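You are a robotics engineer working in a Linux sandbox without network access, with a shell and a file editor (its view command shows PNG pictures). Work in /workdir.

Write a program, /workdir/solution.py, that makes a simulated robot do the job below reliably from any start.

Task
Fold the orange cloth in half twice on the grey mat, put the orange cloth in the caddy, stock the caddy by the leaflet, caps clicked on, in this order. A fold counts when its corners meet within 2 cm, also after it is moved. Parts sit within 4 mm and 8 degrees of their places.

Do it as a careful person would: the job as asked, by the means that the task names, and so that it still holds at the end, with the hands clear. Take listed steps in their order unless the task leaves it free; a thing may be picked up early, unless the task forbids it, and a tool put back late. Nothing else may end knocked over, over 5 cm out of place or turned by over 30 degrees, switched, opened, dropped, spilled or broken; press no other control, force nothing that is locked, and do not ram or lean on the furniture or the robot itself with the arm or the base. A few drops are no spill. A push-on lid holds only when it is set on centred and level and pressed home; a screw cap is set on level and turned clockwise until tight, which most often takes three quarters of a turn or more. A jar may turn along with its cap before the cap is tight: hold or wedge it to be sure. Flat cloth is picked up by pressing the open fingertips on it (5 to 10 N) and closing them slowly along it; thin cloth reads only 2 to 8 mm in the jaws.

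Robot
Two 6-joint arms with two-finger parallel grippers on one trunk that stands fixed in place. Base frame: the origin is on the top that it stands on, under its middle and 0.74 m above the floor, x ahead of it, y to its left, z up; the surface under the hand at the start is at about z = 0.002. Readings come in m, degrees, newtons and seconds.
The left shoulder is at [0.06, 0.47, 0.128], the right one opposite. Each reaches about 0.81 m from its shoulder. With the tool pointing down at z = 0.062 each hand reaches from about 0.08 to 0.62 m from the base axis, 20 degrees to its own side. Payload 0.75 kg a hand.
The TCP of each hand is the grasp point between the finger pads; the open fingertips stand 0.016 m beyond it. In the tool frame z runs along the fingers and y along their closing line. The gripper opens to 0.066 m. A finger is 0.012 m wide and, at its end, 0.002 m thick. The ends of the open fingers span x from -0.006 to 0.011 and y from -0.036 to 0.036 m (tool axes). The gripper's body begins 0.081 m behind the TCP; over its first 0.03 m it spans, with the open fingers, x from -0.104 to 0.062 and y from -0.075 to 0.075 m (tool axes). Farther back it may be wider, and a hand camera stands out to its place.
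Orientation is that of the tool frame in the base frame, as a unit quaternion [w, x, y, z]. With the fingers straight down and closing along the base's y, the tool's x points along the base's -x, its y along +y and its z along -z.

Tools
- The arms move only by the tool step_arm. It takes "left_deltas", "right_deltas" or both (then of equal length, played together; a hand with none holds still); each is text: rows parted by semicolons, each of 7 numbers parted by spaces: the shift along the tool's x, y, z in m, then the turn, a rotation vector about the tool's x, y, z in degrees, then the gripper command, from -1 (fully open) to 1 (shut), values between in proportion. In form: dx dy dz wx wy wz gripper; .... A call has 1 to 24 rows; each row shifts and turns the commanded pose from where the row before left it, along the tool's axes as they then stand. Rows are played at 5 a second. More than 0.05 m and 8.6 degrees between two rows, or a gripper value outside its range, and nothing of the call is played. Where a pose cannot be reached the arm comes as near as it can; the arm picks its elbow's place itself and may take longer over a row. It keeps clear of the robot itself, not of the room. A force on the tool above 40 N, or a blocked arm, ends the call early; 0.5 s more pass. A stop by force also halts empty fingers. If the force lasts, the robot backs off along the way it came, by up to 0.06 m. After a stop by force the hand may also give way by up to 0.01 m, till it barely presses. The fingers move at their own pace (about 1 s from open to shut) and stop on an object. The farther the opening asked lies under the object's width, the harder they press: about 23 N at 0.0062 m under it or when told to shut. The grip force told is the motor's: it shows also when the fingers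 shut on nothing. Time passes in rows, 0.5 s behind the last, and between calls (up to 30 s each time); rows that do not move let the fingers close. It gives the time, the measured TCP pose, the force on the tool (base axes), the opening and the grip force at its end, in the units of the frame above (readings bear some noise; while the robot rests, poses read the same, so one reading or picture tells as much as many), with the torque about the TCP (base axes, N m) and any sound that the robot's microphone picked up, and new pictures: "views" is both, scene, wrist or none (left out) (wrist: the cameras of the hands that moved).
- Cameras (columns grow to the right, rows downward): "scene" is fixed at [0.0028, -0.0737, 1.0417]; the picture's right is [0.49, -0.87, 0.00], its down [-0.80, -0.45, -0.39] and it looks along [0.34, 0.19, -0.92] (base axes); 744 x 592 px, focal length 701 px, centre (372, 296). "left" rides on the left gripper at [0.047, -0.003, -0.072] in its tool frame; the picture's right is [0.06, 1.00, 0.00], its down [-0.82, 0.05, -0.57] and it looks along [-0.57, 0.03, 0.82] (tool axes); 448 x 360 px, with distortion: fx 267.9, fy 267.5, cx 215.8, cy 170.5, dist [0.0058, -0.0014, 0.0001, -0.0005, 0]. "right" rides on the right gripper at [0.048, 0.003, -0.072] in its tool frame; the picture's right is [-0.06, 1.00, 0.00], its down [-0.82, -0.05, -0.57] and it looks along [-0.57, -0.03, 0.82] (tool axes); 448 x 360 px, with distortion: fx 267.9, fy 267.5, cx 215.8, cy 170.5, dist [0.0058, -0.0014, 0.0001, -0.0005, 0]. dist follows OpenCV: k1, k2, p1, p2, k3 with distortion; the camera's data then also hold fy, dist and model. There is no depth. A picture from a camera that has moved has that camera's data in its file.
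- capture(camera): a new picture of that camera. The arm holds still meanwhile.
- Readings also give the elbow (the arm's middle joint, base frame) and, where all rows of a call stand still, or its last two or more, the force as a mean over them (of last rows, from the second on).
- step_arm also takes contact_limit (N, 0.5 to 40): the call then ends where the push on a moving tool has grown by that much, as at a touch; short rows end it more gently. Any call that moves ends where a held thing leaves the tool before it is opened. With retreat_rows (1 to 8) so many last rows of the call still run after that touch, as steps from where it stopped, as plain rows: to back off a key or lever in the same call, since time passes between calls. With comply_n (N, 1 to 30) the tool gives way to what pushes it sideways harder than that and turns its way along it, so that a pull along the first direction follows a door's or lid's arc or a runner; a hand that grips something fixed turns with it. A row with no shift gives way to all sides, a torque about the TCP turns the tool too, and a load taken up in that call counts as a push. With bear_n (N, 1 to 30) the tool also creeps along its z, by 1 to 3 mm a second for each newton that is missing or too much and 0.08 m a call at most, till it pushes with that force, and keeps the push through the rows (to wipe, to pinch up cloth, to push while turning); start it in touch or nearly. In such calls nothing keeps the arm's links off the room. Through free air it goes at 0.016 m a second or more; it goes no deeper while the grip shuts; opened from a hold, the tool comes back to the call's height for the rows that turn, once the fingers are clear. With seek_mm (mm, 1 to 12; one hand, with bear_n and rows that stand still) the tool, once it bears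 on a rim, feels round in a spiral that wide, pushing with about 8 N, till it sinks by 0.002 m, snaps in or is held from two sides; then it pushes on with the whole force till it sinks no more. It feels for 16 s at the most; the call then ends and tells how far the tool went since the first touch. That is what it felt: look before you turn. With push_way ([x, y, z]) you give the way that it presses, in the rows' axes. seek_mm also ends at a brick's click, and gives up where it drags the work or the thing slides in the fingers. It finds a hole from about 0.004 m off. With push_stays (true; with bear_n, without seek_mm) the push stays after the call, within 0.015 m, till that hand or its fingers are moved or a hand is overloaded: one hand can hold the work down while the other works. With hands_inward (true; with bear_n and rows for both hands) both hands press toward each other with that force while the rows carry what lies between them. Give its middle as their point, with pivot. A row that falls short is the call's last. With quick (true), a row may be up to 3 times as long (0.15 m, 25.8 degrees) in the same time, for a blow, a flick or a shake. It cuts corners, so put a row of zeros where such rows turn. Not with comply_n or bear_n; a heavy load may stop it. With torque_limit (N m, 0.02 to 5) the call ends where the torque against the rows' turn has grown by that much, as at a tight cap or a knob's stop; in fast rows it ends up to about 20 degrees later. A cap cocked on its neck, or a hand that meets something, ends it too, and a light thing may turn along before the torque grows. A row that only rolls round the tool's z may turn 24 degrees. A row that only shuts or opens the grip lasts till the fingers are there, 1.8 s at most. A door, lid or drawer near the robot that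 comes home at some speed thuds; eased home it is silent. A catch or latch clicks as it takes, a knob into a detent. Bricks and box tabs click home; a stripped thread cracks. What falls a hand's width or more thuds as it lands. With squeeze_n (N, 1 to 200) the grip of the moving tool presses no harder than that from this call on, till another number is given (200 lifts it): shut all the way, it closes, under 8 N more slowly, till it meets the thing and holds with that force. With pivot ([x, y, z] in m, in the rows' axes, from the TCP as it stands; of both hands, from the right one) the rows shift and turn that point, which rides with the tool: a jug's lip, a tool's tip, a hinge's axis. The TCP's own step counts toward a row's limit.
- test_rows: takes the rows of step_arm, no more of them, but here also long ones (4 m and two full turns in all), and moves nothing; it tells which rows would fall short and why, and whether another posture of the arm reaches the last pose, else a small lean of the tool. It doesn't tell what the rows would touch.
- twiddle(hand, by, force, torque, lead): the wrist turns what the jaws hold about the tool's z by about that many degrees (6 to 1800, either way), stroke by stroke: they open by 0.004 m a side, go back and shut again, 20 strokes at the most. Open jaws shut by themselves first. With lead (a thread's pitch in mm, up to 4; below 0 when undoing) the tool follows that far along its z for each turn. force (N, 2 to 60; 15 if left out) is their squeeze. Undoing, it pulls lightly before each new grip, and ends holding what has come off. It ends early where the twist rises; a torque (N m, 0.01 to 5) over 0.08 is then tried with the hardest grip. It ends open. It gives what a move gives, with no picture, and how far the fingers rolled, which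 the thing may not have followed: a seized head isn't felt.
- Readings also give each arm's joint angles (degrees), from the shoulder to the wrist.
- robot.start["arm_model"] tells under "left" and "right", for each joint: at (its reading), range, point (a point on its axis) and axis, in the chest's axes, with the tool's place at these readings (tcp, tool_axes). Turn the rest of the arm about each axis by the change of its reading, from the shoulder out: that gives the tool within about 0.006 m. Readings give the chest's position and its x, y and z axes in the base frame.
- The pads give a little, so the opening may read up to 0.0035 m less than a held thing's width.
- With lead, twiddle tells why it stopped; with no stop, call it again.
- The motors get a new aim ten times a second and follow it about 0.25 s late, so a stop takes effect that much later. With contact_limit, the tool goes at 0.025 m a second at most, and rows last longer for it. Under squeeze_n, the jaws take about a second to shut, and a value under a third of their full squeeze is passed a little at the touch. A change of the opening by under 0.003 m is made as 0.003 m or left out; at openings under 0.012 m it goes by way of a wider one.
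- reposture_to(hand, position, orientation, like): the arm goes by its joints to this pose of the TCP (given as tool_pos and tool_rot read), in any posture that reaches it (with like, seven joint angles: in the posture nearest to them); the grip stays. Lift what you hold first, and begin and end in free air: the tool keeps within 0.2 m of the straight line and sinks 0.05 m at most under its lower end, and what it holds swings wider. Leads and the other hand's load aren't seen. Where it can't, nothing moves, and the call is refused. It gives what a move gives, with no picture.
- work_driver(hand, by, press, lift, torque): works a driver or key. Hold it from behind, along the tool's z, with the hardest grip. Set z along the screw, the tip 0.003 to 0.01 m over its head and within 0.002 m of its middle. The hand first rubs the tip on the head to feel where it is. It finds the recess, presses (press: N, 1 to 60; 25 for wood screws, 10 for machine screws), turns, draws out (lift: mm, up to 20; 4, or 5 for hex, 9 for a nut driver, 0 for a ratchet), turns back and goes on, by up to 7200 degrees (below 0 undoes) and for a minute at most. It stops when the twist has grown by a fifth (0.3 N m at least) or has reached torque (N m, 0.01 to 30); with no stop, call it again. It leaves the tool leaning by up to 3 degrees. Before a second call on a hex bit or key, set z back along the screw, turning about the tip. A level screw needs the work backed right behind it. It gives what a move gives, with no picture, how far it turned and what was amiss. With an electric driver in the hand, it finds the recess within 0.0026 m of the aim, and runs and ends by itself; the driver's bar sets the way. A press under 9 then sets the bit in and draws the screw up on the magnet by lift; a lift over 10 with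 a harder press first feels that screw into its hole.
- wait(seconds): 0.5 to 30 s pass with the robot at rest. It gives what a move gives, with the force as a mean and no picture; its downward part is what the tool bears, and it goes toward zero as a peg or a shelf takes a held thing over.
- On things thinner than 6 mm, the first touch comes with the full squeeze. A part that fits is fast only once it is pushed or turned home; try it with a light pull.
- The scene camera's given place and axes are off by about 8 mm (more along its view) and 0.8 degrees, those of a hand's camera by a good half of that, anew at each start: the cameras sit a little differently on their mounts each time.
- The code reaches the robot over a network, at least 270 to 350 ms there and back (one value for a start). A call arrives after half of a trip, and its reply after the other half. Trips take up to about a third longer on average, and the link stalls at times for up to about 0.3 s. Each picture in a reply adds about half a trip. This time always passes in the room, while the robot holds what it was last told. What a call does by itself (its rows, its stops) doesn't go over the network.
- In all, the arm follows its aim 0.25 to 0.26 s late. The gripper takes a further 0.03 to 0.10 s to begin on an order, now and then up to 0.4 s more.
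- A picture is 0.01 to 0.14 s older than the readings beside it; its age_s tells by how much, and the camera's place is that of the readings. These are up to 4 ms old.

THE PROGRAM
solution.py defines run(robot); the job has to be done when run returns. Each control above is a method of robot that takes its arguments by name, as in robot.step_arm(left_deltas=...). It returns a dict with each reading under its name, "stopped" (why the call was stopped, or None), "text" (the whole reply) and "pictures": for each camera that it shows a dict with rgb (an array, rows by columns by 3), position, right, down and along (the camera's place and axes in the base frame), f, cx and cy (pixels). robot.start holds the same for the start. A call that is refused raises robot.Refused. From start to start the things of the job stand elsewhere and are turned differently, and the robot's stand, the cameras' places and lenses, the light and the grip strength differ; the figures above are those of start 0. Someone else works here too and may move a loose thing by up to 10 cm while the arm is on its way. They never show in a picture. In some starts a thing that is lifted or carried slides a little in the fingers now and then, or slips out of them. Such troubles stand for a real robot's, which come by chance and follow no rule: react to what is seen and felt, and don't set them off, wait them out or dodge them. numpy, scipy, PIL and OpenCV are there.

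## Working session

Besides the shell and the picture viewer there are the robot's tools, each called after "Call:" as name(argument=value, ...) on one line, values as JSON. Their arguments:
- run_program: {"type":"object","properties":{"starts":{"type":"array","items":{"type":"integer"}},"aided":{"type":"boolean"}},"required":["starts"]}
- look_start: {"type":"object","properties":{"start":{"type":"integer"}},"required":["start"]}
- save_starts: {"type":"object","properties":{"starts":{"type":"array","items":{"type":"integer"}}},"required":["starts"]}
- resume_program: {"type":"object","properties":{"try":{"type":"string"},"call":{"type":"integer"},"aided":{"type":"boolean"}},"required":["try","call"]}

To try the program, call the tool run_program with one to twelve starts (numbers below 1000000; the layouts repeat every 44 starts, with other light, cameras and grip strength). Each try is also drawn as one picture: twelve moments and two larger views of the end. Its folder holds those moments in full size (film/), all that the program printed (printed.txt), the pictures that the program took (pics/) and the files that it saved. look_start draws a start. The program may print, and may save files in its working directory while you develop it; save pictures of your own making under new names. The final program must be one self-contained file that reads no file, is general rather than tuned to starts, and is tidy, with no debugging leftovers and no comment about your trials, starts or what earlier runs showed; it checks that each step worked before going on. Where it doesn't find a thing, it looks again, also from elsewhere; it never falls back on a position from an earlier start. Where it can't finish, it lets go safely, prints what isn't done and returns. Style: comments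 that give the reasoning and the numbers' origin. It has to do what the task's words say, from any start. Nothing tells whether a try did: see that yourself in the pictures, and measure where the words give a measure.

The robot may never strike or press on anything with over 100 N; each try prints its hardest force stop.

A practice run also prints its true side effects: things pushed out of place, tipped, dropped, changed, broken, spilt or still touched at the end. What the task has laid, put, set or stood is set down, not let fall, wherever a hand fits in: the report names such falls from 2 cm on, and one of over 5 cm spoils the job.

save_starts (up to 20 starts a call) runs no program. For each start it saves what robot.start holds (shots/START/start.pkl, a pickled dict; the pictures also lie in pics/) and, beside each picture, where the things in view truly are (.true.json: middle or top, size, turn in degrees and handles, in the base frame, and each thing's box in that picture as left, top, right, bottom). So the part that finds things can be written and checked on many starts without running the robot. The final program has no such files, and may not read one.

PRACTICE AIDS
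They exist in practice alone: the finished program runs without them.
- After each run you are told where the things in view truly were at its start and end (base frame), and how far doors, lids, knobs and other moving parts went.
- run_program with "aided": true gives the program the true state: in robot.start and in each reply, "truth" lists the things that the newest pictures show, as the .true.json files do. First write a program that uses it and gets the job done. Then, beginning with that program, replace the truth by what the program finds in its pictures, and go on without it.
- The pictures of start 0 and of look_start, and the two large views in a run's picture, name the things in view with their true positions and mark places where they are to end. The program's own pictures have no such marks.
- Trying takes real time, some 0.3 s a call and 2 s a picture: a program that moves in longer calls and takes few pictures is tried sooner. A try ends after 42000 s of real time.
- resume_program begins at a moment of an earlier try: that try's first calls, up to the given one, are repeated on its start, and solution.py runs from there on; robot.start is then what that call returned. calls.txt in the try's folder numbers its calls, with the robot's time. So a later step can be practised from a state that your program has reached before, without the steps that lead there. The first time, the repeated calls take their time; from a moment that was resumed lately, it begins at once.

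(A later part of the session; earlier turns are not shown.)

```bash
cd /workdir && grep -n "out of reach" runs/184_start199/dbg.txt | head -3 | cut -c1-400; L=$(grep -n "BEND\|bend" runs/184_start199/dbg.txt | head -3); echo "$L"; n=$(grep -n "out of reach" runs/184_start199/dbg.txt | head -1 | cut -d: -f1); sed -n "$((n-14)),$((n+14))p" runs/184_start199/dbg.txt | cut -c1-330
```

```text
573:359  798 l n7 [ 0.1242 -0.0686  0.1794] e [ 1.8  1.1  4.1 -0.3 -0.5 -0.3] F [-1.0, 1.5, 0.4] op 0.0655 0.1  ['left hand out of reach, approached as far as the arm can: row 6 (row 6: the arm is stretched; short by 0.004 m and 0.0 degrees)']
575:361  806 l n9 [ 0.122  -0.0329  0.1817] e [-0.9 36.6  6.4  0.5 -2.4  0.4] F [-0.8, 10.1, -3.9] op 0.0655 0.0  ['left hand out of reach, approached as far as the arm can: row 6 (row 6: joint 4 at its end (1 is at the shoulder); short by 0.009 m and 3.0 degrees)']
578:363  808 l n19 [0.1566 0.046  0.1936] e [-172.7 -372.3  -60.3    5.7  -13.6   56.5] F [2.3, -8.5, 2.4] op 0.0655 0.1  ['left hand out of reach, approached as far as the arm can: row 4 (row 4: joint 4 at its end (1 is at the shoulder); short by 0.029 m and 5.0 degrees)']
574:## BEND left 89.5
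350  781 l n5 [0.3249 0.1193 0.0913] e [ 1.8 -3.3  4.6 -0.7 -0.4 -0. ] F [0.4, -0.3, 11.8] op 0.0135 0.1  
351  782 l n3 [0.3246 0.1202 0.091 ] e [ 3.1 -4.5 11.1 -1.5 -0.7 -0.1] F [0.5, -1.0, 16.8] op 0.0135 0.0  
top 12 [ 0.6 -1.6  0.5] 16.8 1
352  784 l n3 [0.3242 0.1207 0.0904] e [ 4.3 -5.8 17.  -2.2 -1.3 -0.1] F [1.4, -3.1, 24.0] op 0.0135 0.0  ['heard: snap']
top 19 [ 0.3 -1.1 -0.1] 24.0 2
353  785 l n4 [0.3238 0.1225 0.0943] e [-0.1  0.7 -3.   0.2  0.3 -0.2] F [0.3, -0.5, -3.8] op 0.0135 0.0  
354  787 l n3 [0.3238 0.122  0.0939] e [ 0.  -0.4 -0.5 -0.1  0.2 -0.1] F [0.0, -0.2, 1.8] op 0.0135 0.1  
355  788 l n2 [0.3237 0.1217 0.0931] e [-0.  -0.3 -0.8  0.1  0.2 -0.1] F [-2.1, 5.2, -1.5] op 0.0377 0.1  
356  790 l n5 [0.3235 0.123  0.1254] e [-0.2  1.  -1.5 -0.1  0.1 -0.1] F [-0.2, -0.7, -4.4] op 0.0377 0.2  
seated black cap 1.0 0.46
## RESULT black cap [ 1.2  1.  -0. ] 0 caddy [0.414, 0.151] -90.0
## pot
saved prepot 357 790.0
358  796 l n24 [ 0.1513 -0.0202  0.1787] e [ 1.1  0.3 -0.4  0.2 -0.5 -0. ] F [-2.1, 9.2, -4.1] op 0.0655 0.0  
359  798 l n7 [ 0.1242 -0.0686  0.1794] e [ 1.8  1.1  4.1 -0.3 -0.5 -0.3] F [-1.0, 1.5, 0.4] op 0.0655 0.1  ['left hand out of reach, approached as far as the arm can: row 6 (row 6: the arm is stretched; short by 0.004 m and 0.0 degrees)']
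## BEND left 89.5
361  806 l n9 [ 0.122  -0.0329  0.1817] e [-0.9 36.6  6.4  0.5 -2.4  0.4] F [-0.8, 10.1, -3.9] op 0.0655 0.0  ['left hand out of reach, approached as far as the arm can: row 6 (row 6: joint 4 at its end (1 is at the shoulder); short by 0.009 m and 3.0 degrees)']
## LOST pot pick None
{'name': 'green putty pot', 'centre': [0.14, -0.036, 0.022], 'size': [0.034, 0.034, 0.044], 'yaw': -171.0, 'tilt': 0, 'foot_top_z': [0.0, 0.044]}
363  808 l n19 [0.1566 0.046  0.1936] e [-172.7 -372.3  -60.3    5.7  -13.6   56.5] F [2.3, -8.5, 2.4] op 0.0655 0.1  ['left hand out of reach, approached as far as the arm can: row 4 (row 4: joint 4 at its end (1 is at the shoulder); short by 0.029 m and 5.0 degrees)']
364  810 l n12 [0.1756 0.0807 0.2075] e [-123.5 -157.8  -46.4    4.6  -13.7   48.3] F [2.1, -7.2, 3.2] op 0.0655 0.2  ['left hand out of reach, approached as far as the arm can: row 2 (row 2: joint 4 at its end (1 is at the shoulder); short by 0.012 m and 4.0 degrees)']
365  812 l n19 [0.254  0.1516 0.2333] e [-73.4 -50.4 -20.9   0.8 -12.5  44.9] F [-3.1, 6.0, -3.5] op 0.0655 0.0  ['left hand out of reach, approached as far as the arm can: row 10 (row 10: joint 4, 5 at its end (1 is at the shoulder); short by 0.01 m and 7.0 degrees)']
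366  815 l n20 [0.2556 0.2245 0.2419] e [-13.  -99.3 -12.5  -5.7  -6.1  59.3] F [3.6, -5.5, 3.1] op 0.0655 0.0  ['left hand out of reach, approached as far as the arm can: row 9 (row 9: joint 6 at its end (1 is at the shoulder); short by 0.009 m and 6.0 degrees)']
367  817 l n19 [0.2561 0.225  0.2417] e [ -42.5 -198.8  -12.6   -8.2   -4.3   99. ] F [3.0, -4.2, 2.1] op 0.0655 0.0  ['left hand out of reach, approached as far as the arm can: row 1 (row 1: joint 6 at its end (1 is at the shoulder); short by 0.012 m and 6.0 degrees)']
368  818 l n14 [0.2558 0.2252 0.2417] e [-162.8 -138.6  -12.6   -6.4   -5.9   69. ] F [1.5, -4.7, 1.7] op 0.0655 0.1  ['left hand out of reach, approached as far as the arm can: row 1 (row 1: joint 6 at its end (1 is at the shoulder); short by 0.018 m and 6.0 degrees)']
caddy [  2.3 -21.2  -3.7] [[30, 390], [15, 139]]
heading caddy [92, 202, 106, 184]
369  822 l n14 [0.2561 0.3707 0.2501] e [  -0.7 -131.1   -4.2    3.7   -7.6  -35.8] F [3.0, -0.9, 2.7] op 0.0655 0.2  ['left hand out of reach, approached as far as the arm can: row 7 (row 7: joint 4, 5 at its end (1 is at the shoulder); short by 0.021 m and 7.0 degrees)']
370  824 l n10 [0.2714 0.3817 0.2474] e [-125.2  -80.4   -7.    -2.    -6.2   37.9] F [-3.6, 0.5, -2.7] op 0.0655 0.1  ['left hand out of reach, approached as far as the arm can: row 2 (row 2: joint 4, 5, 6 at its end (1 is at the shoulder); short by 0.017 m and 5.0 degrees)']
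```

```bash
cd /workdir && cat src/c_arm.py
```

```text
# ---------------------------------------------------------------------------------------------
# Moving the arms
# ---------------------------------------------------------------------------------------------

ROWS_PER_CALL = 24
ROW_TURN = 6.0      # of the 8.6 degrees that a row may turn; the rest is room for the trailing
TRAVEL = 0.03       # m a row (0.15 m/s) in free air
GIVE = 0.2          # degrees that a joint's reading lags for each N m, measured against the table
SAFE_Z = 0.19       # the fingertips then clear the tallest part, 0.118, with a cap in them


def trailing(side, joints, way):
    """How far each joint's command lies ahead of its reading; way (-1 to 1) is how it last turned.

    Measured in free air: the friction has a fixed part and one that grows with the load, and the
    shoulder also droops under the load.
    """
    load = gravity_torque(side, joints)
    friction = np.array([0.12, 0.15, 0.1, 0.12, 0.12, 0.12]) + np.array([0, 0.1, 0.07, 0, 0, 0]) * np.abs(load)
    return way * friction - np.array([0, 0.17, 0, 0, 0, 0]) * load


class Arms:
    """Both arms, addressed in true poses.

    Rows are steps from the last command, which is never told. It is taken to lie ahead of the
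    joint readings by the trailing, so each move also makes up for what the one before fell short.
    """

    def __init__(self, robot, world):
        self.robot, self.world, self.reply = robot, world, robot.start
        self.way = {side: np.zeros(6) for side in SHOULDER}
        self.snaps = 0      # heard so far
        self.lead = {}      # of a command that was left beyond something firm
        self.jaws = {side: self.opening(side) for side in SHOULDER}

    def joints(self, side):
        return inverse(side, *read_pose(self.reply, side))

    def pose(self, side):
        return self.world.tool_pose(side, self.joints(side))

    def tip(self, side):
        p, R = self.pose(side)
        return p + R @ TIP

    def opening(self, side):
        return self.reply[side + "_opening"]

    def straight(self):
        """The arms whose elbow is about straight, which reads 11 degrees, or bent backward."""
        return [side for side in SHOULDER if self.reply[side + "_joint angles"][3] < 15]

    def told(self, side):
        """The joint readings that the last command would give in free air."""
        return self.joints(side) + self.lead.get(side, 0)

    def play(self, tracks, look=False, tied=False, **options):
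        """Run equally long tracks of (joint readings, opening), one per hand, as rows.

        Says whether they ran to their end. What hands fall short that are tied to something is
        not made up for: that would wind the soft arms up, and they would spring when let go.
        """
        steps = [self.steps(side, track) for side, track in tracks.items()]
        rows = []
        for together in zip(*steps):    # a step that is too long for one row is split
            parts = 1 + int(max(max(norm(shift) / 0.049, norm(turn) / 8.5) for shift, turn, _ in together))
            rows += [[" ".join(f"{v:.6f}" for v in (*shift @ rot(turn * k / parts) / parts, *turn / parts, grip))
                      for shift, turn, grip in together] for k in range(parts)]
        for first in range(0, len(rows), ROWS_PER_CALL):
            lines = zip(*rows[first:first + ROWS_PER_CALL])
            last = first + ROWS_PER_CALL >= len(rows)
            self.reply = self.robot.step_arm(**{side + "_deltas": "; ".join(own) for side, own in zip(tracks, lines)},
                                             views="wrist" if look and last else "none", **options)
            self.snaps += "snap" in self.reply["text"]
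            dbg_move(self, {s: t[first:first + ROWS_PER_CALL] or t for s, t in tracks.items()}, options)  #DBG
            if self.reply["stopped"] or "out of reach" in self.reply["text"]:
                return False
        if tied:
            self.lead.update({side: track[-1][0] - self.joints(side) for side, track in tracks.items()})
        return True

    def steps(self, side, track):
        """(shift, turn, gripper command) from each command of the track to the next."""
        before, steps = self.told(side), []
        self.lead.pop(side, None)
        p0, R0 = forward(side, before + trailing(side, before, self.way[side]))[:2]
        for joints, self.jaws[side] in track:
            # A joint that is asked for a tenth of a degree or more counts as turning that way.
            self.way[side] = np.clip(self.way[side] + 20 * (joints - before), -1, 1)
            p, R = forward(side, joints + trailing(side, joints, self.way[side]))[:2]
            steps.append((R0.T @ (p - p0), rotvec(R0.T @ R), np.clip(1 - 2 * self.jaws[side] / FULL_OPENING, -1, 1)))
            before, p0, R0 = joints, p, R
        return steps

    def track(self, routes, step):
        """Tracks along routes of poses; the hands pass their n-th poses at the same time."""
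        tracks = {side: [] for side in routes}
        here = {side: self.world.tool_pose(side, self.told(side)) for side in routes}
        *_, last = legs = list(zip(*routes.values()))
        for leg in legs:
            count = 0 if leg is not last else 1
            for side, end in zip(routes, leg):
                swing, roll = swing_and_roll(side, here[side], end)
                count = max(count, norm(end[0] - here[side][0]) / step, np.hypot(norm(swing), roll) / ROW_TURN)
            count = int(np.ceil(count - 1e-3))
            for side, end in zip(routes, leg):
                poses = between(side, here[side], end, np.linspace(0, 1, count + 1)[1:])
                tracks[side] += [(self.world.joints_for(side, pose), self.jaws[side]) for pose in poses]
                here[side] = end
        return tracks

    def move_all(self, routes, step=TRAVEL, rest=0, look=False, **options):
        tracks = self.track(routes, step)
        # A picture is up to 0.14 s older than its readings, so the hand rests a row before it.
        rest = max(rest, int(look))
        return self.play({side: t + t[-1:] * rest for side, t in tracks.items()}, look, **options)

    def move(self, side, *route, **options):
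        return self.move_all({side: route}, **options)

    def set_jaws(self, openings, rows=1, look=False, **options):
        tracks = {side: [(self.joints(side), o)
                         for o in np.linspace(self.jaws[side], opening, rows + 1)[1:]]
                  for side, opening in openings.items()}
        return self.play(tracks, look, **options)

    def settle(self, poses, within=0.001, tries=3):
        """Move again till the fingertips lie this close to where the poses put them."""
        for _ in range(tries):
            off = {side: [pose] for side, pose in poses.items()
                   if norm(self.tip(side) - pose[0] - pose[1] @ TIP) > within}
            if off:
                self.move_all(off, rest=1)

    def push(self, side, pose, force=0.0, rows=4):
        """Go to a pose that may be blocked, and press down on it with this force.

        Each joint is led by its own share of the load. A command that merely lies lower would
        tilt the soft arm and drag the work sideways.
        """
        start, end = self.told(side), self.world.joints_for(side, pose)
        end = end - GIVE * force * jacobian(side, end)[2]
        track = [(joints, self.jaws[side]) for joints in np.linspace(start, end, rows + 1)[1:]]
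        self.play({side: track + track[-1:]}, tied=True)

    def reposture(self, side, pose):
        joints = self.world.joints_for(side, pose)
        p, R = forward(side, joints)[:2]
        self.reply = self.robot.reposture_to(hand=side, position=p.tolist(), like=np.insert(joints, 2, 0).tolist(),
                                             orientation=np.roll(Rotation.from_matrix(R).as_quat(), 1).tolist())
        dbg("## BEND", side, self.reply[side + "_joint angles"][3])  #DBG

    def view(self, side):
        """The hand's picture at the end of the last move, or a new one."""
        if side not in self.reply.get("pictures", {}):
            self.reply = {**self.reply, "pictures": self.robot.capture(camera=side)["pictures"]}
        return View(self.reply, side, self.world)

    def look(self, poses):
        self.move_all({side: [pose] for side, pose in poses.items()}, look=True)
        return [self.view(side) for side in poses]


# ---------------------------------------------------------------------------------------------
# The first look round
# ---------------------------------------------------------------------------------------------

def survey_pose(x, y, yaw):
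    return np.array([x, y, 0.27]), tool_rot(yaw, -12)


# Places over the table from which the cameras cover all that the hands can reach. The fingers hide
# the lower corners of a picture, so the views overlap and turn.
SURVEY = [{"left": survey_pose(*left), "right": survey_pose(*right)} for left, right in (
    ((0.33, 0.42, 0), (0.27, -0.16, 10)), ((0.30, 0.24, 0), (0.25, -0.30, 40)),
    ((0.33, 0.20, -50), (0.36, -0.34, 90)), ((0.27, 0.32, -110), (0.20, -0.22, -10)),
    ((0.30, 0.42, -150), (0.40, -0.26, 130)), ((0.42, 0.36, -120), (0.30, -0.22, 60)))]
ELSEWHERE = [survey_pose(*place) for place in (
    (0.26, 0.50, 20), (0.40, 0.46, -60), (0.38, 0.24, 60), (0.28, 0.16, 40), (0.22, 0.14, -60),
    (0.26, 0.10, -140), (0.16, 0.24, -150), (0.24, 0.30, 170))]
PARKED = {"left": (np.array([0.30, 0.36, 0.27]), tool_rot(-20)),
          "right": (np.array([0.28, -0.44, 0.27]), tool_rot(20))}


def check_poses(side, target, turns, leans, height):
    """Reachable poses that look at the target from several sides."""
    outward = heading(target - SHOULDER[side])
    poses = [looking_at(target, outward + turn, lean, height) for turn, lean in zip(turns, leans)]
    return [pose for pose in poses if reachable(side, *pose) and pose[0][0] < 0.45]


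def survey(arms):
    """Find the mat and the caddy, and calibrate both arms on them. Gives the views."""
    world = arms.world
    arms.jaws.update(dict.fromkeys(SHOULDER, FULL_OPENING))
    travel(arms, SURVEY[0])
    if arms.straight():
        raise Trouble("an elbow is stuck")
    views = [view for poses in SURVEY for view in arms.look(poses)]
    for side in SHOULDER:
        own = [view for view in views if view.side == side]
        world.mounts[side] = (np.mean([v.given_mount[0] for v in own], 0),
                              Rotation.from_matrix([v.given_mount[1] for v in own]).mean().as_matrix())
        world.learn_cast(own)
    world.adjust(views, ("fingers",), WIDE)

    for thing, find, sides in (("mat", find_mat, ("right", "left")), ("caddy", find_caddy, ("left",))):
        if not find(world, [view for view in views if view.side in sides]):
            views += [view for pose in ELSEWHERE for view in arms.look({"left": pose, "right": PARKED["right"]})]
            if not find(world, [view for view in views if view.side in sides]):
                raise Trouble(f"the {thing} was not found")
    world.adjust(views, ("mat", "caddy"), WIDE, keep=False)

    # Lower and leaning postures, like those of the work, pin the joints' zeros down.
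    middle = world.pose("mat")[0]
    for offset, turns, leans in (((0.12, 0.1), (-25, 25), (25, 10)), ((-0.1, 0.1), (-70, 0, 70), (0, 20, 0)),
                                 ((0.1, -0.1), (-40, 40), (-15, 15))):
        for pose in check_poses("right", middle + [*offset, 0], turns, leans, 0.16):
            views += arms.look({"right": pose})
    arms.move("right", PARKED["right"])
    for target, turns, leans in ((world.point("caddy", SOCKETS.mean(0)), (-100, -35, 35, 100), (0, -15, 0, 0)),
                                 (middle + [-0.05, 0.13, 0], (-20, 15), (15, 30)),
                                 (middle + [0.08, 0.08, 0], (0,), (35,))):
        for pose in check_poses("left", target, turns, leans, 0.18):
            views += arms.look({"left": pose})
    arms.move("left", PARKED["left"])
    world.adjust(views, ("mat", "caddy"), WIDE)
    return views
```

```bash
cd /workdir && cat src/h_stock.py
```

```text
# ---------------------------------------------------------------------------------------------
# Stocking the caddy
# ---------------------------------------------------------------------------------------------

HAND = "left"       # the parts and the caddy stand on its side
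# The leaflet's steps after the cloth: (part, socket, what it goes on, its foot's height on that).
LEAFLET = (("bottle", 0, None, 0), ("blue cap", 0, "bottle", 0.072), ("blower", 1, None, 0),
           ("tube", 2, None, 0), ("black cap", 2, "tube", 0.068),
           ("pot", 3, None, 0), ("lid", 3, "pot", 0.036))
PADS = np.array([0.0, 0.0, 0.009])    # where the pads meet a part, in the tool frame


class Mishap(Exception):
    """The hand has lost its part or has met something."""


def left_view(arms, room, load=None):
    """The hand's picture, with a note of where parts cover it."""
    view = arms.view(HAND)
    view.covered = covers(view, room, room.feet)
    if load:
        view.covered |= load.part.cover(view, load.pose(view.tool))
    view.covered = grow(view.covered, 3)
    return view


def left_views(arms, room, poses, load=None):
    views = []
    for pose in poses:
        travel(arms, {HAND: pose}, look=True)
        views.append(left_view(arms, room, load))
    return views


def note_parts(room, views, names):
    """Find these parts anew, the striking ones first."""
    for name in names:
        room.feet.pop(name, None)
    for name in (name for name in PARTS if name in names):
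        foot = find_part(room, name, views)
        if foot is not None:
            room.feet[name] = foot


def find_loose(arms, room, views):
    """Find all loose parts in these views; for what stays missing, look from other sides."""
    loose = [name for name in PARTS if name not in room.stocked]
    note_parts(room, views, loose)
    missing = [name for name in loose if name not in room.feet]
    if missing:
        views = views + left_views(arms, room, ELSEWHERE)
        note_parts(room, views, missing)
    dbg("found", {n: (f[:2] * 1e3).round().astype(int).tolist() for n, f in room.feet.items()})  #DBG
    return views


def look_round(arms, room):
    arms.jaws[HAND] = FULL_OPENING
    return find_loose(arms, room, seek_caddy(arms, room))


def seek_caddy(arms, room, load=None):
    views = []
    for poses in ([pair[HAND] for pair in SURVEY], ELSEWHERE):
        views += left_views(arms, room, poses, load)
        if caddy_in_place(room.world, views) or find_caddy(room.world, views):
            return views
    raise Trouble("the caddy was not found")


def best_yaw(room, tip, opening, skip, wanted=0):
    """The turn of the upright hand that leaves it most room, as far as that matters."""
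    outward = heading(tip - SHOULDER[HAND])

    def cost(turn):
        poses = [tip_pose(at_height(tip, z), (outward + turn, 0, 0)) for z in (tip[2], SAFE_Z)]
        return (abs(turn - wanted) / 20 + 3000 * max(0, 0.02 - room.clearance(poses[0], opening, skip))
                + max(strain(HAND, pose) for pose in poses))
    return outward + min(range(-150, 151, 10), key=cost)


def holds(arms, part):
    # The pads give by up to 0.0035 and the rubber bulb by some more.
    return arms.opening(HAND) > 2 * part.radius - 0.009


class Load:
    """A part in the fingers. own is its pose in the tool frame, with x toward the camera."""

    def __init__(self, arms, name, foot):
        self.arms, self.name, self.part, self.origin = arms, name, PARTS[name], foot
        p, R = arms.pose(HAND)
        self.own = R.T @ (foot - p) * [1, 0, 1], np.diag([1.0, -1.0, -1.0])
        self.grasped = self.own[0][0]

    def check(self):
        if not holds(self.arms, self.part):
            raise Mishap

    def pose(self, tool):
        return tool[0] + tool[1] @ self.own[0], tool[1] @ self.own[1]

    def height_over(self, place):
        return self.pose(self.arms.pose(HAND))[0][2] - place[2]

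    def mend(self, tool, foot):
        """Take up where the foot was seen. The grasp explains 2 mm; for more it has swung on the pads."""
        own = (foot - tool[0]) @ tool[1]
        swing = own[0] - np.clip(own[0], self.grasped - 0.002, self.grasped + 0.002)
        self.own = own, rot_y(np.degrees(swing / (own - PADS)[2])) @ np.diag([1.0, -1.0, -1.0])

    def tool_for(self, foot, yaw):
        """The tool pose that has the part upright with its foot here."""
        R = tool_rot(yaw)
        R = rot(np.degrees(np.cross(R @ self.own[1][:, 2], UP))) @ R
        return foot - R @ self.own[0], R


def descend(arms, pose, heights):
    """Down to the pose by stages. Each mends the last one's miss without turning a joint back."""
    return all(arms.move(HAND, (pose[0] + UP * h, pose[1]), step=0.012, rest=1) for h in heights)


def confirm(room, name, view):
    """The foot of a part as this view has it, if it stands about where it is expected, or None."""
    part, free, expected = PARTS[name], [unhidden(view, room, name)], room.parts()[name]
    pose = part.fit([view], upright(expected), STANDING, free)
    dbg("see", name, ((pose[0] - expected) * 1e3).round(1), np.round(part.likeness([view], pose, free)[0], 2)); dbg_part(view, [(name, pose)], "over " + name)  #DBG
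    if part.likeness([view], pose, free)[0] > 0.4:
        return at_height(pose[0], expected[2])
    room.misses.append((name, expected))
    return None


def pick_up(arms, room, name, wary):
    """Take hold of a standing part from above. Gives its Load, or None if it has to be sought."""
    part = PARTS[name]
    opening = min(2 * part.radius + 0.018, FULL_OPENING)

    def over(height, back=0.0):
        return tip_pose(room.feet[name] - toward(yaw) * back + UP * height, (yaw, 0, 0))

    # Things get moved, so it and the tall parts round it are looked at before the hand goes down.
    yaw = best_yaw(room, room.feet[name] + UP * part.grip, opening, (name,))
    arms.jaws[HAND] = FULL_OPENING
    view, = left_views(arms, room, [over(0.18, 0.04)])
    for other in ("blower", "tube", "pot", "bottle"):
        found = find_part(room, other, [view]) if wary and other in room.feet else None
        if found is not None and norm(found - room.feet[other]) > 0.015 and norm(found - room.feet[name]) < 0.16:
            return None
    found = confirm(room, name, view)
    if found is None:
        return None
    room.feet[name], arms.jaws[HAND] = found, opening
    if not arms.move(HAND, over(0.15), over(part.height + 0.012), look=True):
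        return None
    found = confirm(room, name, arms.view(HAND))
    if found is None:
        return None
    room.feet[name] = found
    if not descend(arms, over(part.grip), (0.008, 0)):
        if "robot's body" in arms.reply["text"]:    # only a leaning hand fits in there
            arms.move(HAND, over(part.height + 0.012))
            stand_up(arms, room, name, upright(room.feet.pop(name)))
        return None
    arms.set_jaws({HAND: 0}, look=True, squeeze_n=part.squeeze)
    load = Load(arms, name, found)
    dbg("grip", name, arms.opening(HAND), arms.reply["left_grasp_force"], (load.own[0] * 1e3).round(1)); dbg_held(arms, load)  #DBG
    if not holds(arms, part):
        arms.set_jaws({HAND: opening})
        room.misses.append((name, found))
        return None
    del room.feet[name]
    return load


def arc_middle(view, centre, radius, image):
    """The middle of a level circle, from the falling edge along its side toward the camera, or None."""
    outward = np.array([toward(heading(view.at - centre) + a) for a in range(-64, 65, 8)])
    for span in (7, 4, 3):
        points = centre + radius * outward
        i, found, _ = view.find_edges(points, np.cross(UP, outward), outward, image, span, 0.25)
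        if len(i) < 11:
            return None
        beyond = norm(view.on_plane(found, centre[2]) - centre) - radius
        fit = least_squares(lambda shift: outward[i, :2] @ shift - beyond, [0, 0], loss="cauchy", f_scale=3e-4)
        centre = centre + [*fit.x, 0]
    return centre


def take_aim(arms, room, load, own, rim, skip, turn):
    """Bring a part over its place. Gives that place as the arm has to aim at it and the hand's yaw."""
    world, part = room.world, load.part
    for _ in range(3):
        yaw = best_yaw(room, world.point("caddy", own) + UP * (part.grip + 0.008), 2 * part.radius + 0.01, skip, turn)
        p, R = load.tool_for(world.point("caddy", own), yaw)
        view, = left_views(arms, room, [(at_height(p, SAFE_Z), R)], load)
        load.check()
        if caddy_in_place(world, [view]):
            break
        seek_caddy(arms, room, load)
    else:
        raise Trouble("the caddy does not stay in its place")
    p, R = load.tool_for(world.point("caddy", own), yaw)
    arms.move(HAND, (at_height(p, SAFE_Z), R), (p + UP * (rim + 0.018), R), look=True)
    load.check()
    view = left_view(arms, room, load)
    caddy_in_place(world, [view], CLOSE)
    return view.for_arm(world.point("caddy", own)), yaw


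def feel_about(arms, load, aim, yaw, count, pitch):
    """Tool poses for so many tries round the aim, each with the part lifted clear over it first.

    The play of a fit is finer than the arm's aim. The tries follow a sunflower's spiral.
    """
    for k in range(count):
        p, R = load.tool_for(aim + pitch * np.sqrt(k) * toward(137.5 * k), yaw)
        height = load.height_over(aim)
        if k:
            arms.push(HAND, shifted(arms, HAND, UP * 0.005), rows=2)
        arms.move(HAND, (p + UP * (height + (0.003 if k else -0.002)), R), rest=1)
        load.check()
        yield p, R


def sink(arms, load, aim, pose, heights):
    """Lower a part by stages for as long as it follows, so that it meets a rim with a few N only."""
    for height in heights:
        way = load.height_over(aim) - height
        if way > 0.002:
            arms.push(HAND, (pose[0] + UP * height, pose[1]), rows=2 + int(way / 0.006))
            dbg_at(arms, load, aim)  #DBG
        if load.height_over(aim) > height + 0.0025:
            return False
    return True


def set_in(arms, room, load, socket, aim, yaw, pitch):
    """One try at lowering a part into its socket, which leaves it half a mm of play all round."""
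    # Held a little away from the camera, the foot leaves a dark gap to the socket's rim that shows where both are.
    for back in (0.002, 0.005):
        p, R = load.tool_for(aim + toward(yaw) * back, yaw)
        arms.move(HAND, (p + UP * (SOCKET_DEPTH + 0.012), R), (p + UP * (SOCKET_DEPTH + 0.006), R), step=0.006, look=True)
        load.check()
        view = arms.view(HAND)
        mouth, foot = room.world.point("caddy", SOCKETS[socket]), load.pose(view.tool)[0]
        level = np.exp(view.light)
        level /= np.median(level[view.teal()])
        seen = arc_middle(view, mouth, SOCKET_RADII[socket], -level), arc_middle(view, foot, load.part.profile[0, 1], level)
        dbg("gap", [None if a is None else ((a - b) @ R * 1e3)[:2].round(1).tolist() for a, b in zip(seen, (mouth, foot))]); dbg_held(arms, load, SOCKETS[socket])  #DBG
        if all(middle is not None for middle in seen):
            aim = view.for_arm(seen[0] - UP * SOCKET_DEPTH)
            load.mend(view.tool, seen[1])
            break
    for p, R in feel_about(arms, load, aim, yaw, 5, pitch):
        if sink(arms, load, aim, (p, R), SOCKET_DEPTH - np.array([0.003, 0.007])):
            arms.push(HAND, (p, R), 3)
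            dbg_at(arms, load, aim, 3)  #DBG
            # A part that has slid down between the fingers meets the floor that much sooner.
            if load.height_over(aim) < 0.008:
                return True
    return False


def release(arms, part):
    """Open the jaws round a part that sits in the caddy, and rise clear of it."""
    arms.push(HAND, arms.pose(HAND), rows=2)
    clear = shifted(arms, HAND, UP * (part.height - part.grip + 0.02))
    if part.is_cap and holds(arms, part):
        # A cap's top edge can cling to a pad and be lifted with it. Sliding down strips it off.
        arms.set_jaws({HAND: 2 * part.radius + 0.004}, rows=2)
        arms.move(HAND, shifted(arms, HAND, -UP * 0.007), step=0.004)
    arms.set_jaws({HAND: 2 * part.radius + 0.012}, rows=2)
    arms.move(HAND, clear, step=0.01, look=True)


def press_top(arms, load, aim, yaw):
    """Let go of a cap that sits on its neck and press on its top. If it doesn't snap, take hold of it again."""
    def over(height):
        return tip_pose(aim + UP * height, (yaw, 0, 0))

    part, snaps, loose = load.part, arms.snaps, 2 * load.part.radius + 0.012
    release(arms, part)
    arms.move(HAND, over(part.height + 0.012), step=0.008, rest=1)
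    arms.set_jaws({HAND: part.radius}, rows=3)
    arms.push(HAND, over(part.height), 4)
    height = arms.tip(HAND)[2] - aim[2]
    for force in (12, 19, 25, 30, 34):
        if arms.snaps == snaps:
            arms.push(HAND, over(height), force, 2)
            dbg("top", force, ((arms.tip(HAND) - aim) * 1e3 - UP * part.height * 1e3).round(1), arms.reply["left_contact_force"][2], arms.snaps)  #DBG
    arms.push(HAND, over(height + 0.006), rows=3)
    if arms.snaps == snaps:
        arms.set_jaws({HAND: loose}, rows=2)
        descend(arms, over(height - part.height + part.grip), (0.008, 0))
        arms.set_jaws({HAND: 0})
        load.own = Load(arms, load.name, aim + UP * (height - part.height)).own


def press_on(arms, load, aim, yaw, rim, pitch):
    """One try at pressing a cap home, which is heard as a snap."""
    descend(arms, load.tool_for(aim, yaw), (rim + 0.009, rim + 0.003))
    snaps = arms.snaps
    for k, (p, R) in enumerate(feel_about(arms, load, aim, yaw, 10, pitch)):
        # Half a mm off, a cap stops on the neck's bead, 4 to 9 mm high; much force there would twist it.
        # One that has slid in the fingers only seems to stop there, so a fair push is tried now and then.
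        if sink(arms, load, aim, (p, R), (max(rim - 0.005, 0.004), 0.004, 0)) or k % 3 == 2:
            for force in (8, 13, 18):
                if force > SOFT[0]: break  #DBG
                short = load.height_over(aim)
                if arms.snaps == snaps and short > -0.002:
                    arms.push(HAND, (p + UP * short, R), force, 2)
                    dbg_at(arms, load, aim, force)  #DBG
            # The fingers slide down a cap at about 17 N, and a stiff one takes 25.
            if arms.snaps == snaps and (load.height_over(aim) < 0.003 or k == 8):
                press_top(arms, load, aim, yaw)
        if arms.snaps > snaps:
            return True
    return False


def is_seated(room, name, views):
    """Whether a stocked part shows in its place: by its marks or, as shine can pale those, by its outline."""
    part, free = PARTS[name], [view.free for view in views]
    pose = part.fit(views, upright(room.parts()[name]), STANDING, free, spans=(8, 5, 3, 3))
    dbg("seated", name, round(part.likeness(views, pose, free, 1)[1], 2), round(part.sharpness(views, pose, free), 2))  #DBG
    return part.likeness(views, pose, free, 1)[1] > 0.4 or part.sharpness(views, pose, free) > 0.18


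def put_in(arms, room, load, socket, under, seat):
    """Set a part in its socket or press a cap on. Says whether it got home."""
    part = load.part
    own = SOCKETS[socket] + UP * (seat - SOCKET_DEPTH)
    rim = PARTS[under].height - seat if under else SOCKET_DEPTH
    for pitch, turn in ((0.0007, 0), (0.001, -50)):     # another posture has other errors
        aim, yaw = take_aim(arms, room, load, own, rim, (under,), turn)
        if under:
            home = press_on(arms, load, aim, yaw, rim, pitch)
        else:
            home = set_in(arms, room, load, socket, aim, yaw, pitch)
        if home:
            break
        arms.push(HAND, arms.pose(HAND), rows=2)
        arms.move(HAND, shifted(arms, HAND, UP * (part.height - part.grip + 0.02)), step=0.012)
    else:
        return False
    release(arms, part)
    room.stocked[load.name] = own
    if not (is_seated(room, load.name, [arms.view(HAND)])
            or is_seated(room, load.name, look_closely(arms, room, at_height(aim, 0.02), 0))):
        del room.stocked[load.name]
        raise Mishap
    return True


def put_back(arms, room, load):
    """Stand a part where it came from. A new grasp mends whatever it did in the fingers."""
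    part = load.part
    opening = min(2 * part.radius + 0.018, FULL_OPENING)
    p, R = load.tool_for(load.origin, best_yaw(room, load.origin + UP * part.grip, opening, ()))
    travel(arms, {HAND: (p + UP * 0.015, R)})
    sink(arms, load, load.origin, (p, R), (0.008, 0.003, -0.002))
    arms.set_jaws({HAND: opening}, rows=4)
    room.feet[load.name] = load.origin
    arms.move(HAND, shifted(arms, HAND, UP * (part.height - part.grip + 0.02)), step=0.012)


# The hand can't lie flat on the table, so it turns a part by leaning from one side to the other. At these
# leans its camera and its housing stay 0.01 over the top; by the last 4 degrees a part rights itself.
TURN_LEANS = (48, -38)
HINGE = np.array([0.002, 0.0, 0.009])     # the point between the pads that it leans about


def hinged(point, yaw, lean):
    R = tool_rot(yaw, lean)
    return point - R @ HINGE, R


def turning_place(room, near):
    """A spot and a yaw where there is room to lean both ways with a part. It shows best on the wood."""
    hand = np.vstack([BODY_POINTS[::3], finger_points(FULL_OPENING)[::9]])

    def off_mat(spot):
        return (np.abs(room.world.own("mat", spot)[:2]) - MAT_HALF).max()

    def cost(choice):
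        spot, yaw = choice
        poses = [hinged(spot + UP * 0.01, yaw, lean) for lean in np.linspace(*TURN_LEANS, 5)]
        leaps = np.abs(np.diff([inverse(HAND, *pose) for pose in poses], axis=0))
        if leaps.max() > 45 or not all(reachable(HAND, *pose, margin=12) for pose in poses):
            return np.inf
        clear = min(room.distance(p + hand @ R.T).min() for p, R in poses)
        roomy = min(clear, 0.04) + min(room.distance(spot[None])[0], 0.09)
        return 0.1 * norm(spot - near) + 0.2 * (off_mat(spot) < 0) - roomy if clear > 0.008 else np.inf

    spots = [np.array([x, y, 0]) for x in np.arange(0.02, 0.5, 0.04) for y in np.arange(-0.08, 0.6, 0.04)]
    spots = [spot for spot in spots if room.on_table(spot) and room.on_table(spot + [0, 0.07, 0])
             and min(room.distance(spot[None])[0], abs(off_mat(spot))) > 0.035]
    choice = min(itertools.product(spots, range(0, 360, 30)), key=cost, default=None)
    if choice is None or cost(choice) == np.inf:
        raise Trouble("there is no room to stand a fallen part up")
    return choice


def stand_up(arms, room, name, pose):
    """Take a part to a roomy spot, and stand it up if it lies on its side or stands on its head. Gives that spot."""
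    part, axis = PARTS[name], pose[1][:, 2]
    loose = min(2 * part.radius + 0.014, FULL_OPENING)
    on_end, on_side = max(part.middle, 0.009), part.radius      # heights of the grip
    if abs(axis[2]) < 0.7:
        heights, yaws = (on_side, on_end), (heading(-axis), heading(axis))
    else:
        heights, yaws = (on_end,) if axis[2] > 0 else (on_end, on_side, on_end), range(0, 360, 15)
    middle = at_height(pose[0] + axis * on_end, heights[0])

    def cost(angles):
        return (abs(angles[1]) / 2 + max(strain(HAND, hinged(middle + UP * h, *angles)) for h in (0, 0.05))
                + 3000 * max(0, 0.01 - room.clearance(hinged(middle, *angles), loose)))

    yaw, lean = min(itertools.product(yaws, range(-30, 31, 10)), key=cost)
    if cost((yaw, lean)) > 150:
        raise Trouble(f"the {name} is where the hand can't take it")
    # Swinging the tips forward raises the end that points ahead.
    first, last = TURN_LEANS[::-1] if toward(yaw) @ axis > 0.5 else TURN_LEANS
    spot, spot_yaw = turning_place(room, at_height(middle, 0))
    dbg("stand", name, len(heights), int(yaw), lean, first, spot, spot_yaw)  #DBG

    def at(height, lean):
        return hinged(spot + UP * height, spot_yaw, lean)

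    def expect(done):
        if not done:
            arms.set_jaws({HAND: loose}, rows=2)
            raise Mishap

    def grip():
        expect(arms.set_jaws({HAND: 0}, squeeze_n=part.squeeze) and holds(arms, part))

    def set_down(height, lean):
        expect(descend(arms, at(height + 0.002, lean), (0.008, 0)) and holds(arms, part))
        arms.set_jaws({HAND: loose}, rows=4)

    arms.jaws[HAND] = loose
    expect(travel(arms, {HAND: hinged(middle + UP * 0.045, yaw, lean)}))
    expect(arms.move(HAND, hinged(middle, yaw, lean), step=0.005, rest=1, contact_limit=20))
    grip()
    expect(travel(arms, {HAND: at(heights[0] + 0.03, lean)}))
    set_down(heights[0], lean)
    for before, after in itertools.pairwise(heights):
        # The loosened fingers keep it from rolling away while they go round it.
        expect(arms.move(HAND, *(at(before + 0.001, angle) for angle in np.linspace(lean, first, 9)[1:]), rest=1))
        grip()
        clear = np.hypot(on_end, on_side) + 0.012
        expect(arms.move(HAND, *(at(clear, angle) for angle in np.linspace(first, last, 9)), step=0.012))
        set_down(after, last)
        lean = last
    arms.move(HAND, shifted(arms, HAND, UP * (part.height - on_end + 0.03)), step=0.012)
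    return spot


def look_closely(arms, room, place, turn):
    """Views from up to four sides, with the fingertips over all that is tall."""
    arms.jaws[HAND] = FULL_OPENING
    poses = check_poses(HAND, place + UP * 0.015, turn + np.array([-135, -45, 45, 135]), (-10,) * 4, 0.18)
    return left_views(arms, room, poses or check_poses(HAND, place, (-20, 20), (15, 15), 0.18))


def recover(arms, room, name, views, near, turn):
    """Find a part that may have fallen near this place, and leave it standing on its foot."""
    part = PARTS[name]
    room.feet.pop(name, None)
    pose = find_fallen(room, name, views, near)[1]
    place = pose and at_height(pose[0] + pose[1][:, 2] * part.middle, 0)
    for _ in range(3 if pose else 0):      # which end of a lying cap is open shows only once it stands
        score, pose = find_fallen(room, name, look_closely(arms, room, place, turn), place, [place])
        dbg("fallen", name, place, round(score, 2), pose and pose[1][:, 2], dbg_truth(SH[name]))  #DBG
        if score < 0.15 * room.trust(name, place):
            break
        if pose[1][2, 2] > 0.7:
            room.feet[name] = at_height(pose[0], 0)
            return
        place, views = stand_up(arms, room, name, pose), []
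    note_parts(room, views, [name])


def stock(arms, room, name, place):
    dbg_tag(name); dbg_save("pre" + name.replace(" ", ""), arms, feet=room.feet, stocked=room.stocked)  #DBG
    near, may_have_fallen = room.world.point("caddy", SOCKETS[0]), False
    for attempt in range(6):
        load = None
        try:
            if attempt or name not in room.feet:
                views = look_round(arms, room)
            if may_have_fallen or attempt > 1:
                recover(arms, room, name, views, at_height(near, 0), 30 * (attempt % 3 - 1))
            if name not in room.feet:
                continue
            load = pick_up(arms, room, name, wary=attempt < 3)
            if load and put_in(arms, room, load, *place):
                dbg_result(arms, room, name)  #DBG
                return
            if load:
                put_back(arms, room, load)
        except Mishap:
            pass
        except Exception:
            if load:
                put_back(arms, room, load)
            raise
        near, may_have_fallen = arms.tip(HAND), bool(load)
        dbg_lost(arms, name, load)  #DBG
    raise Trouble(f"the {name} is not in its place")
```

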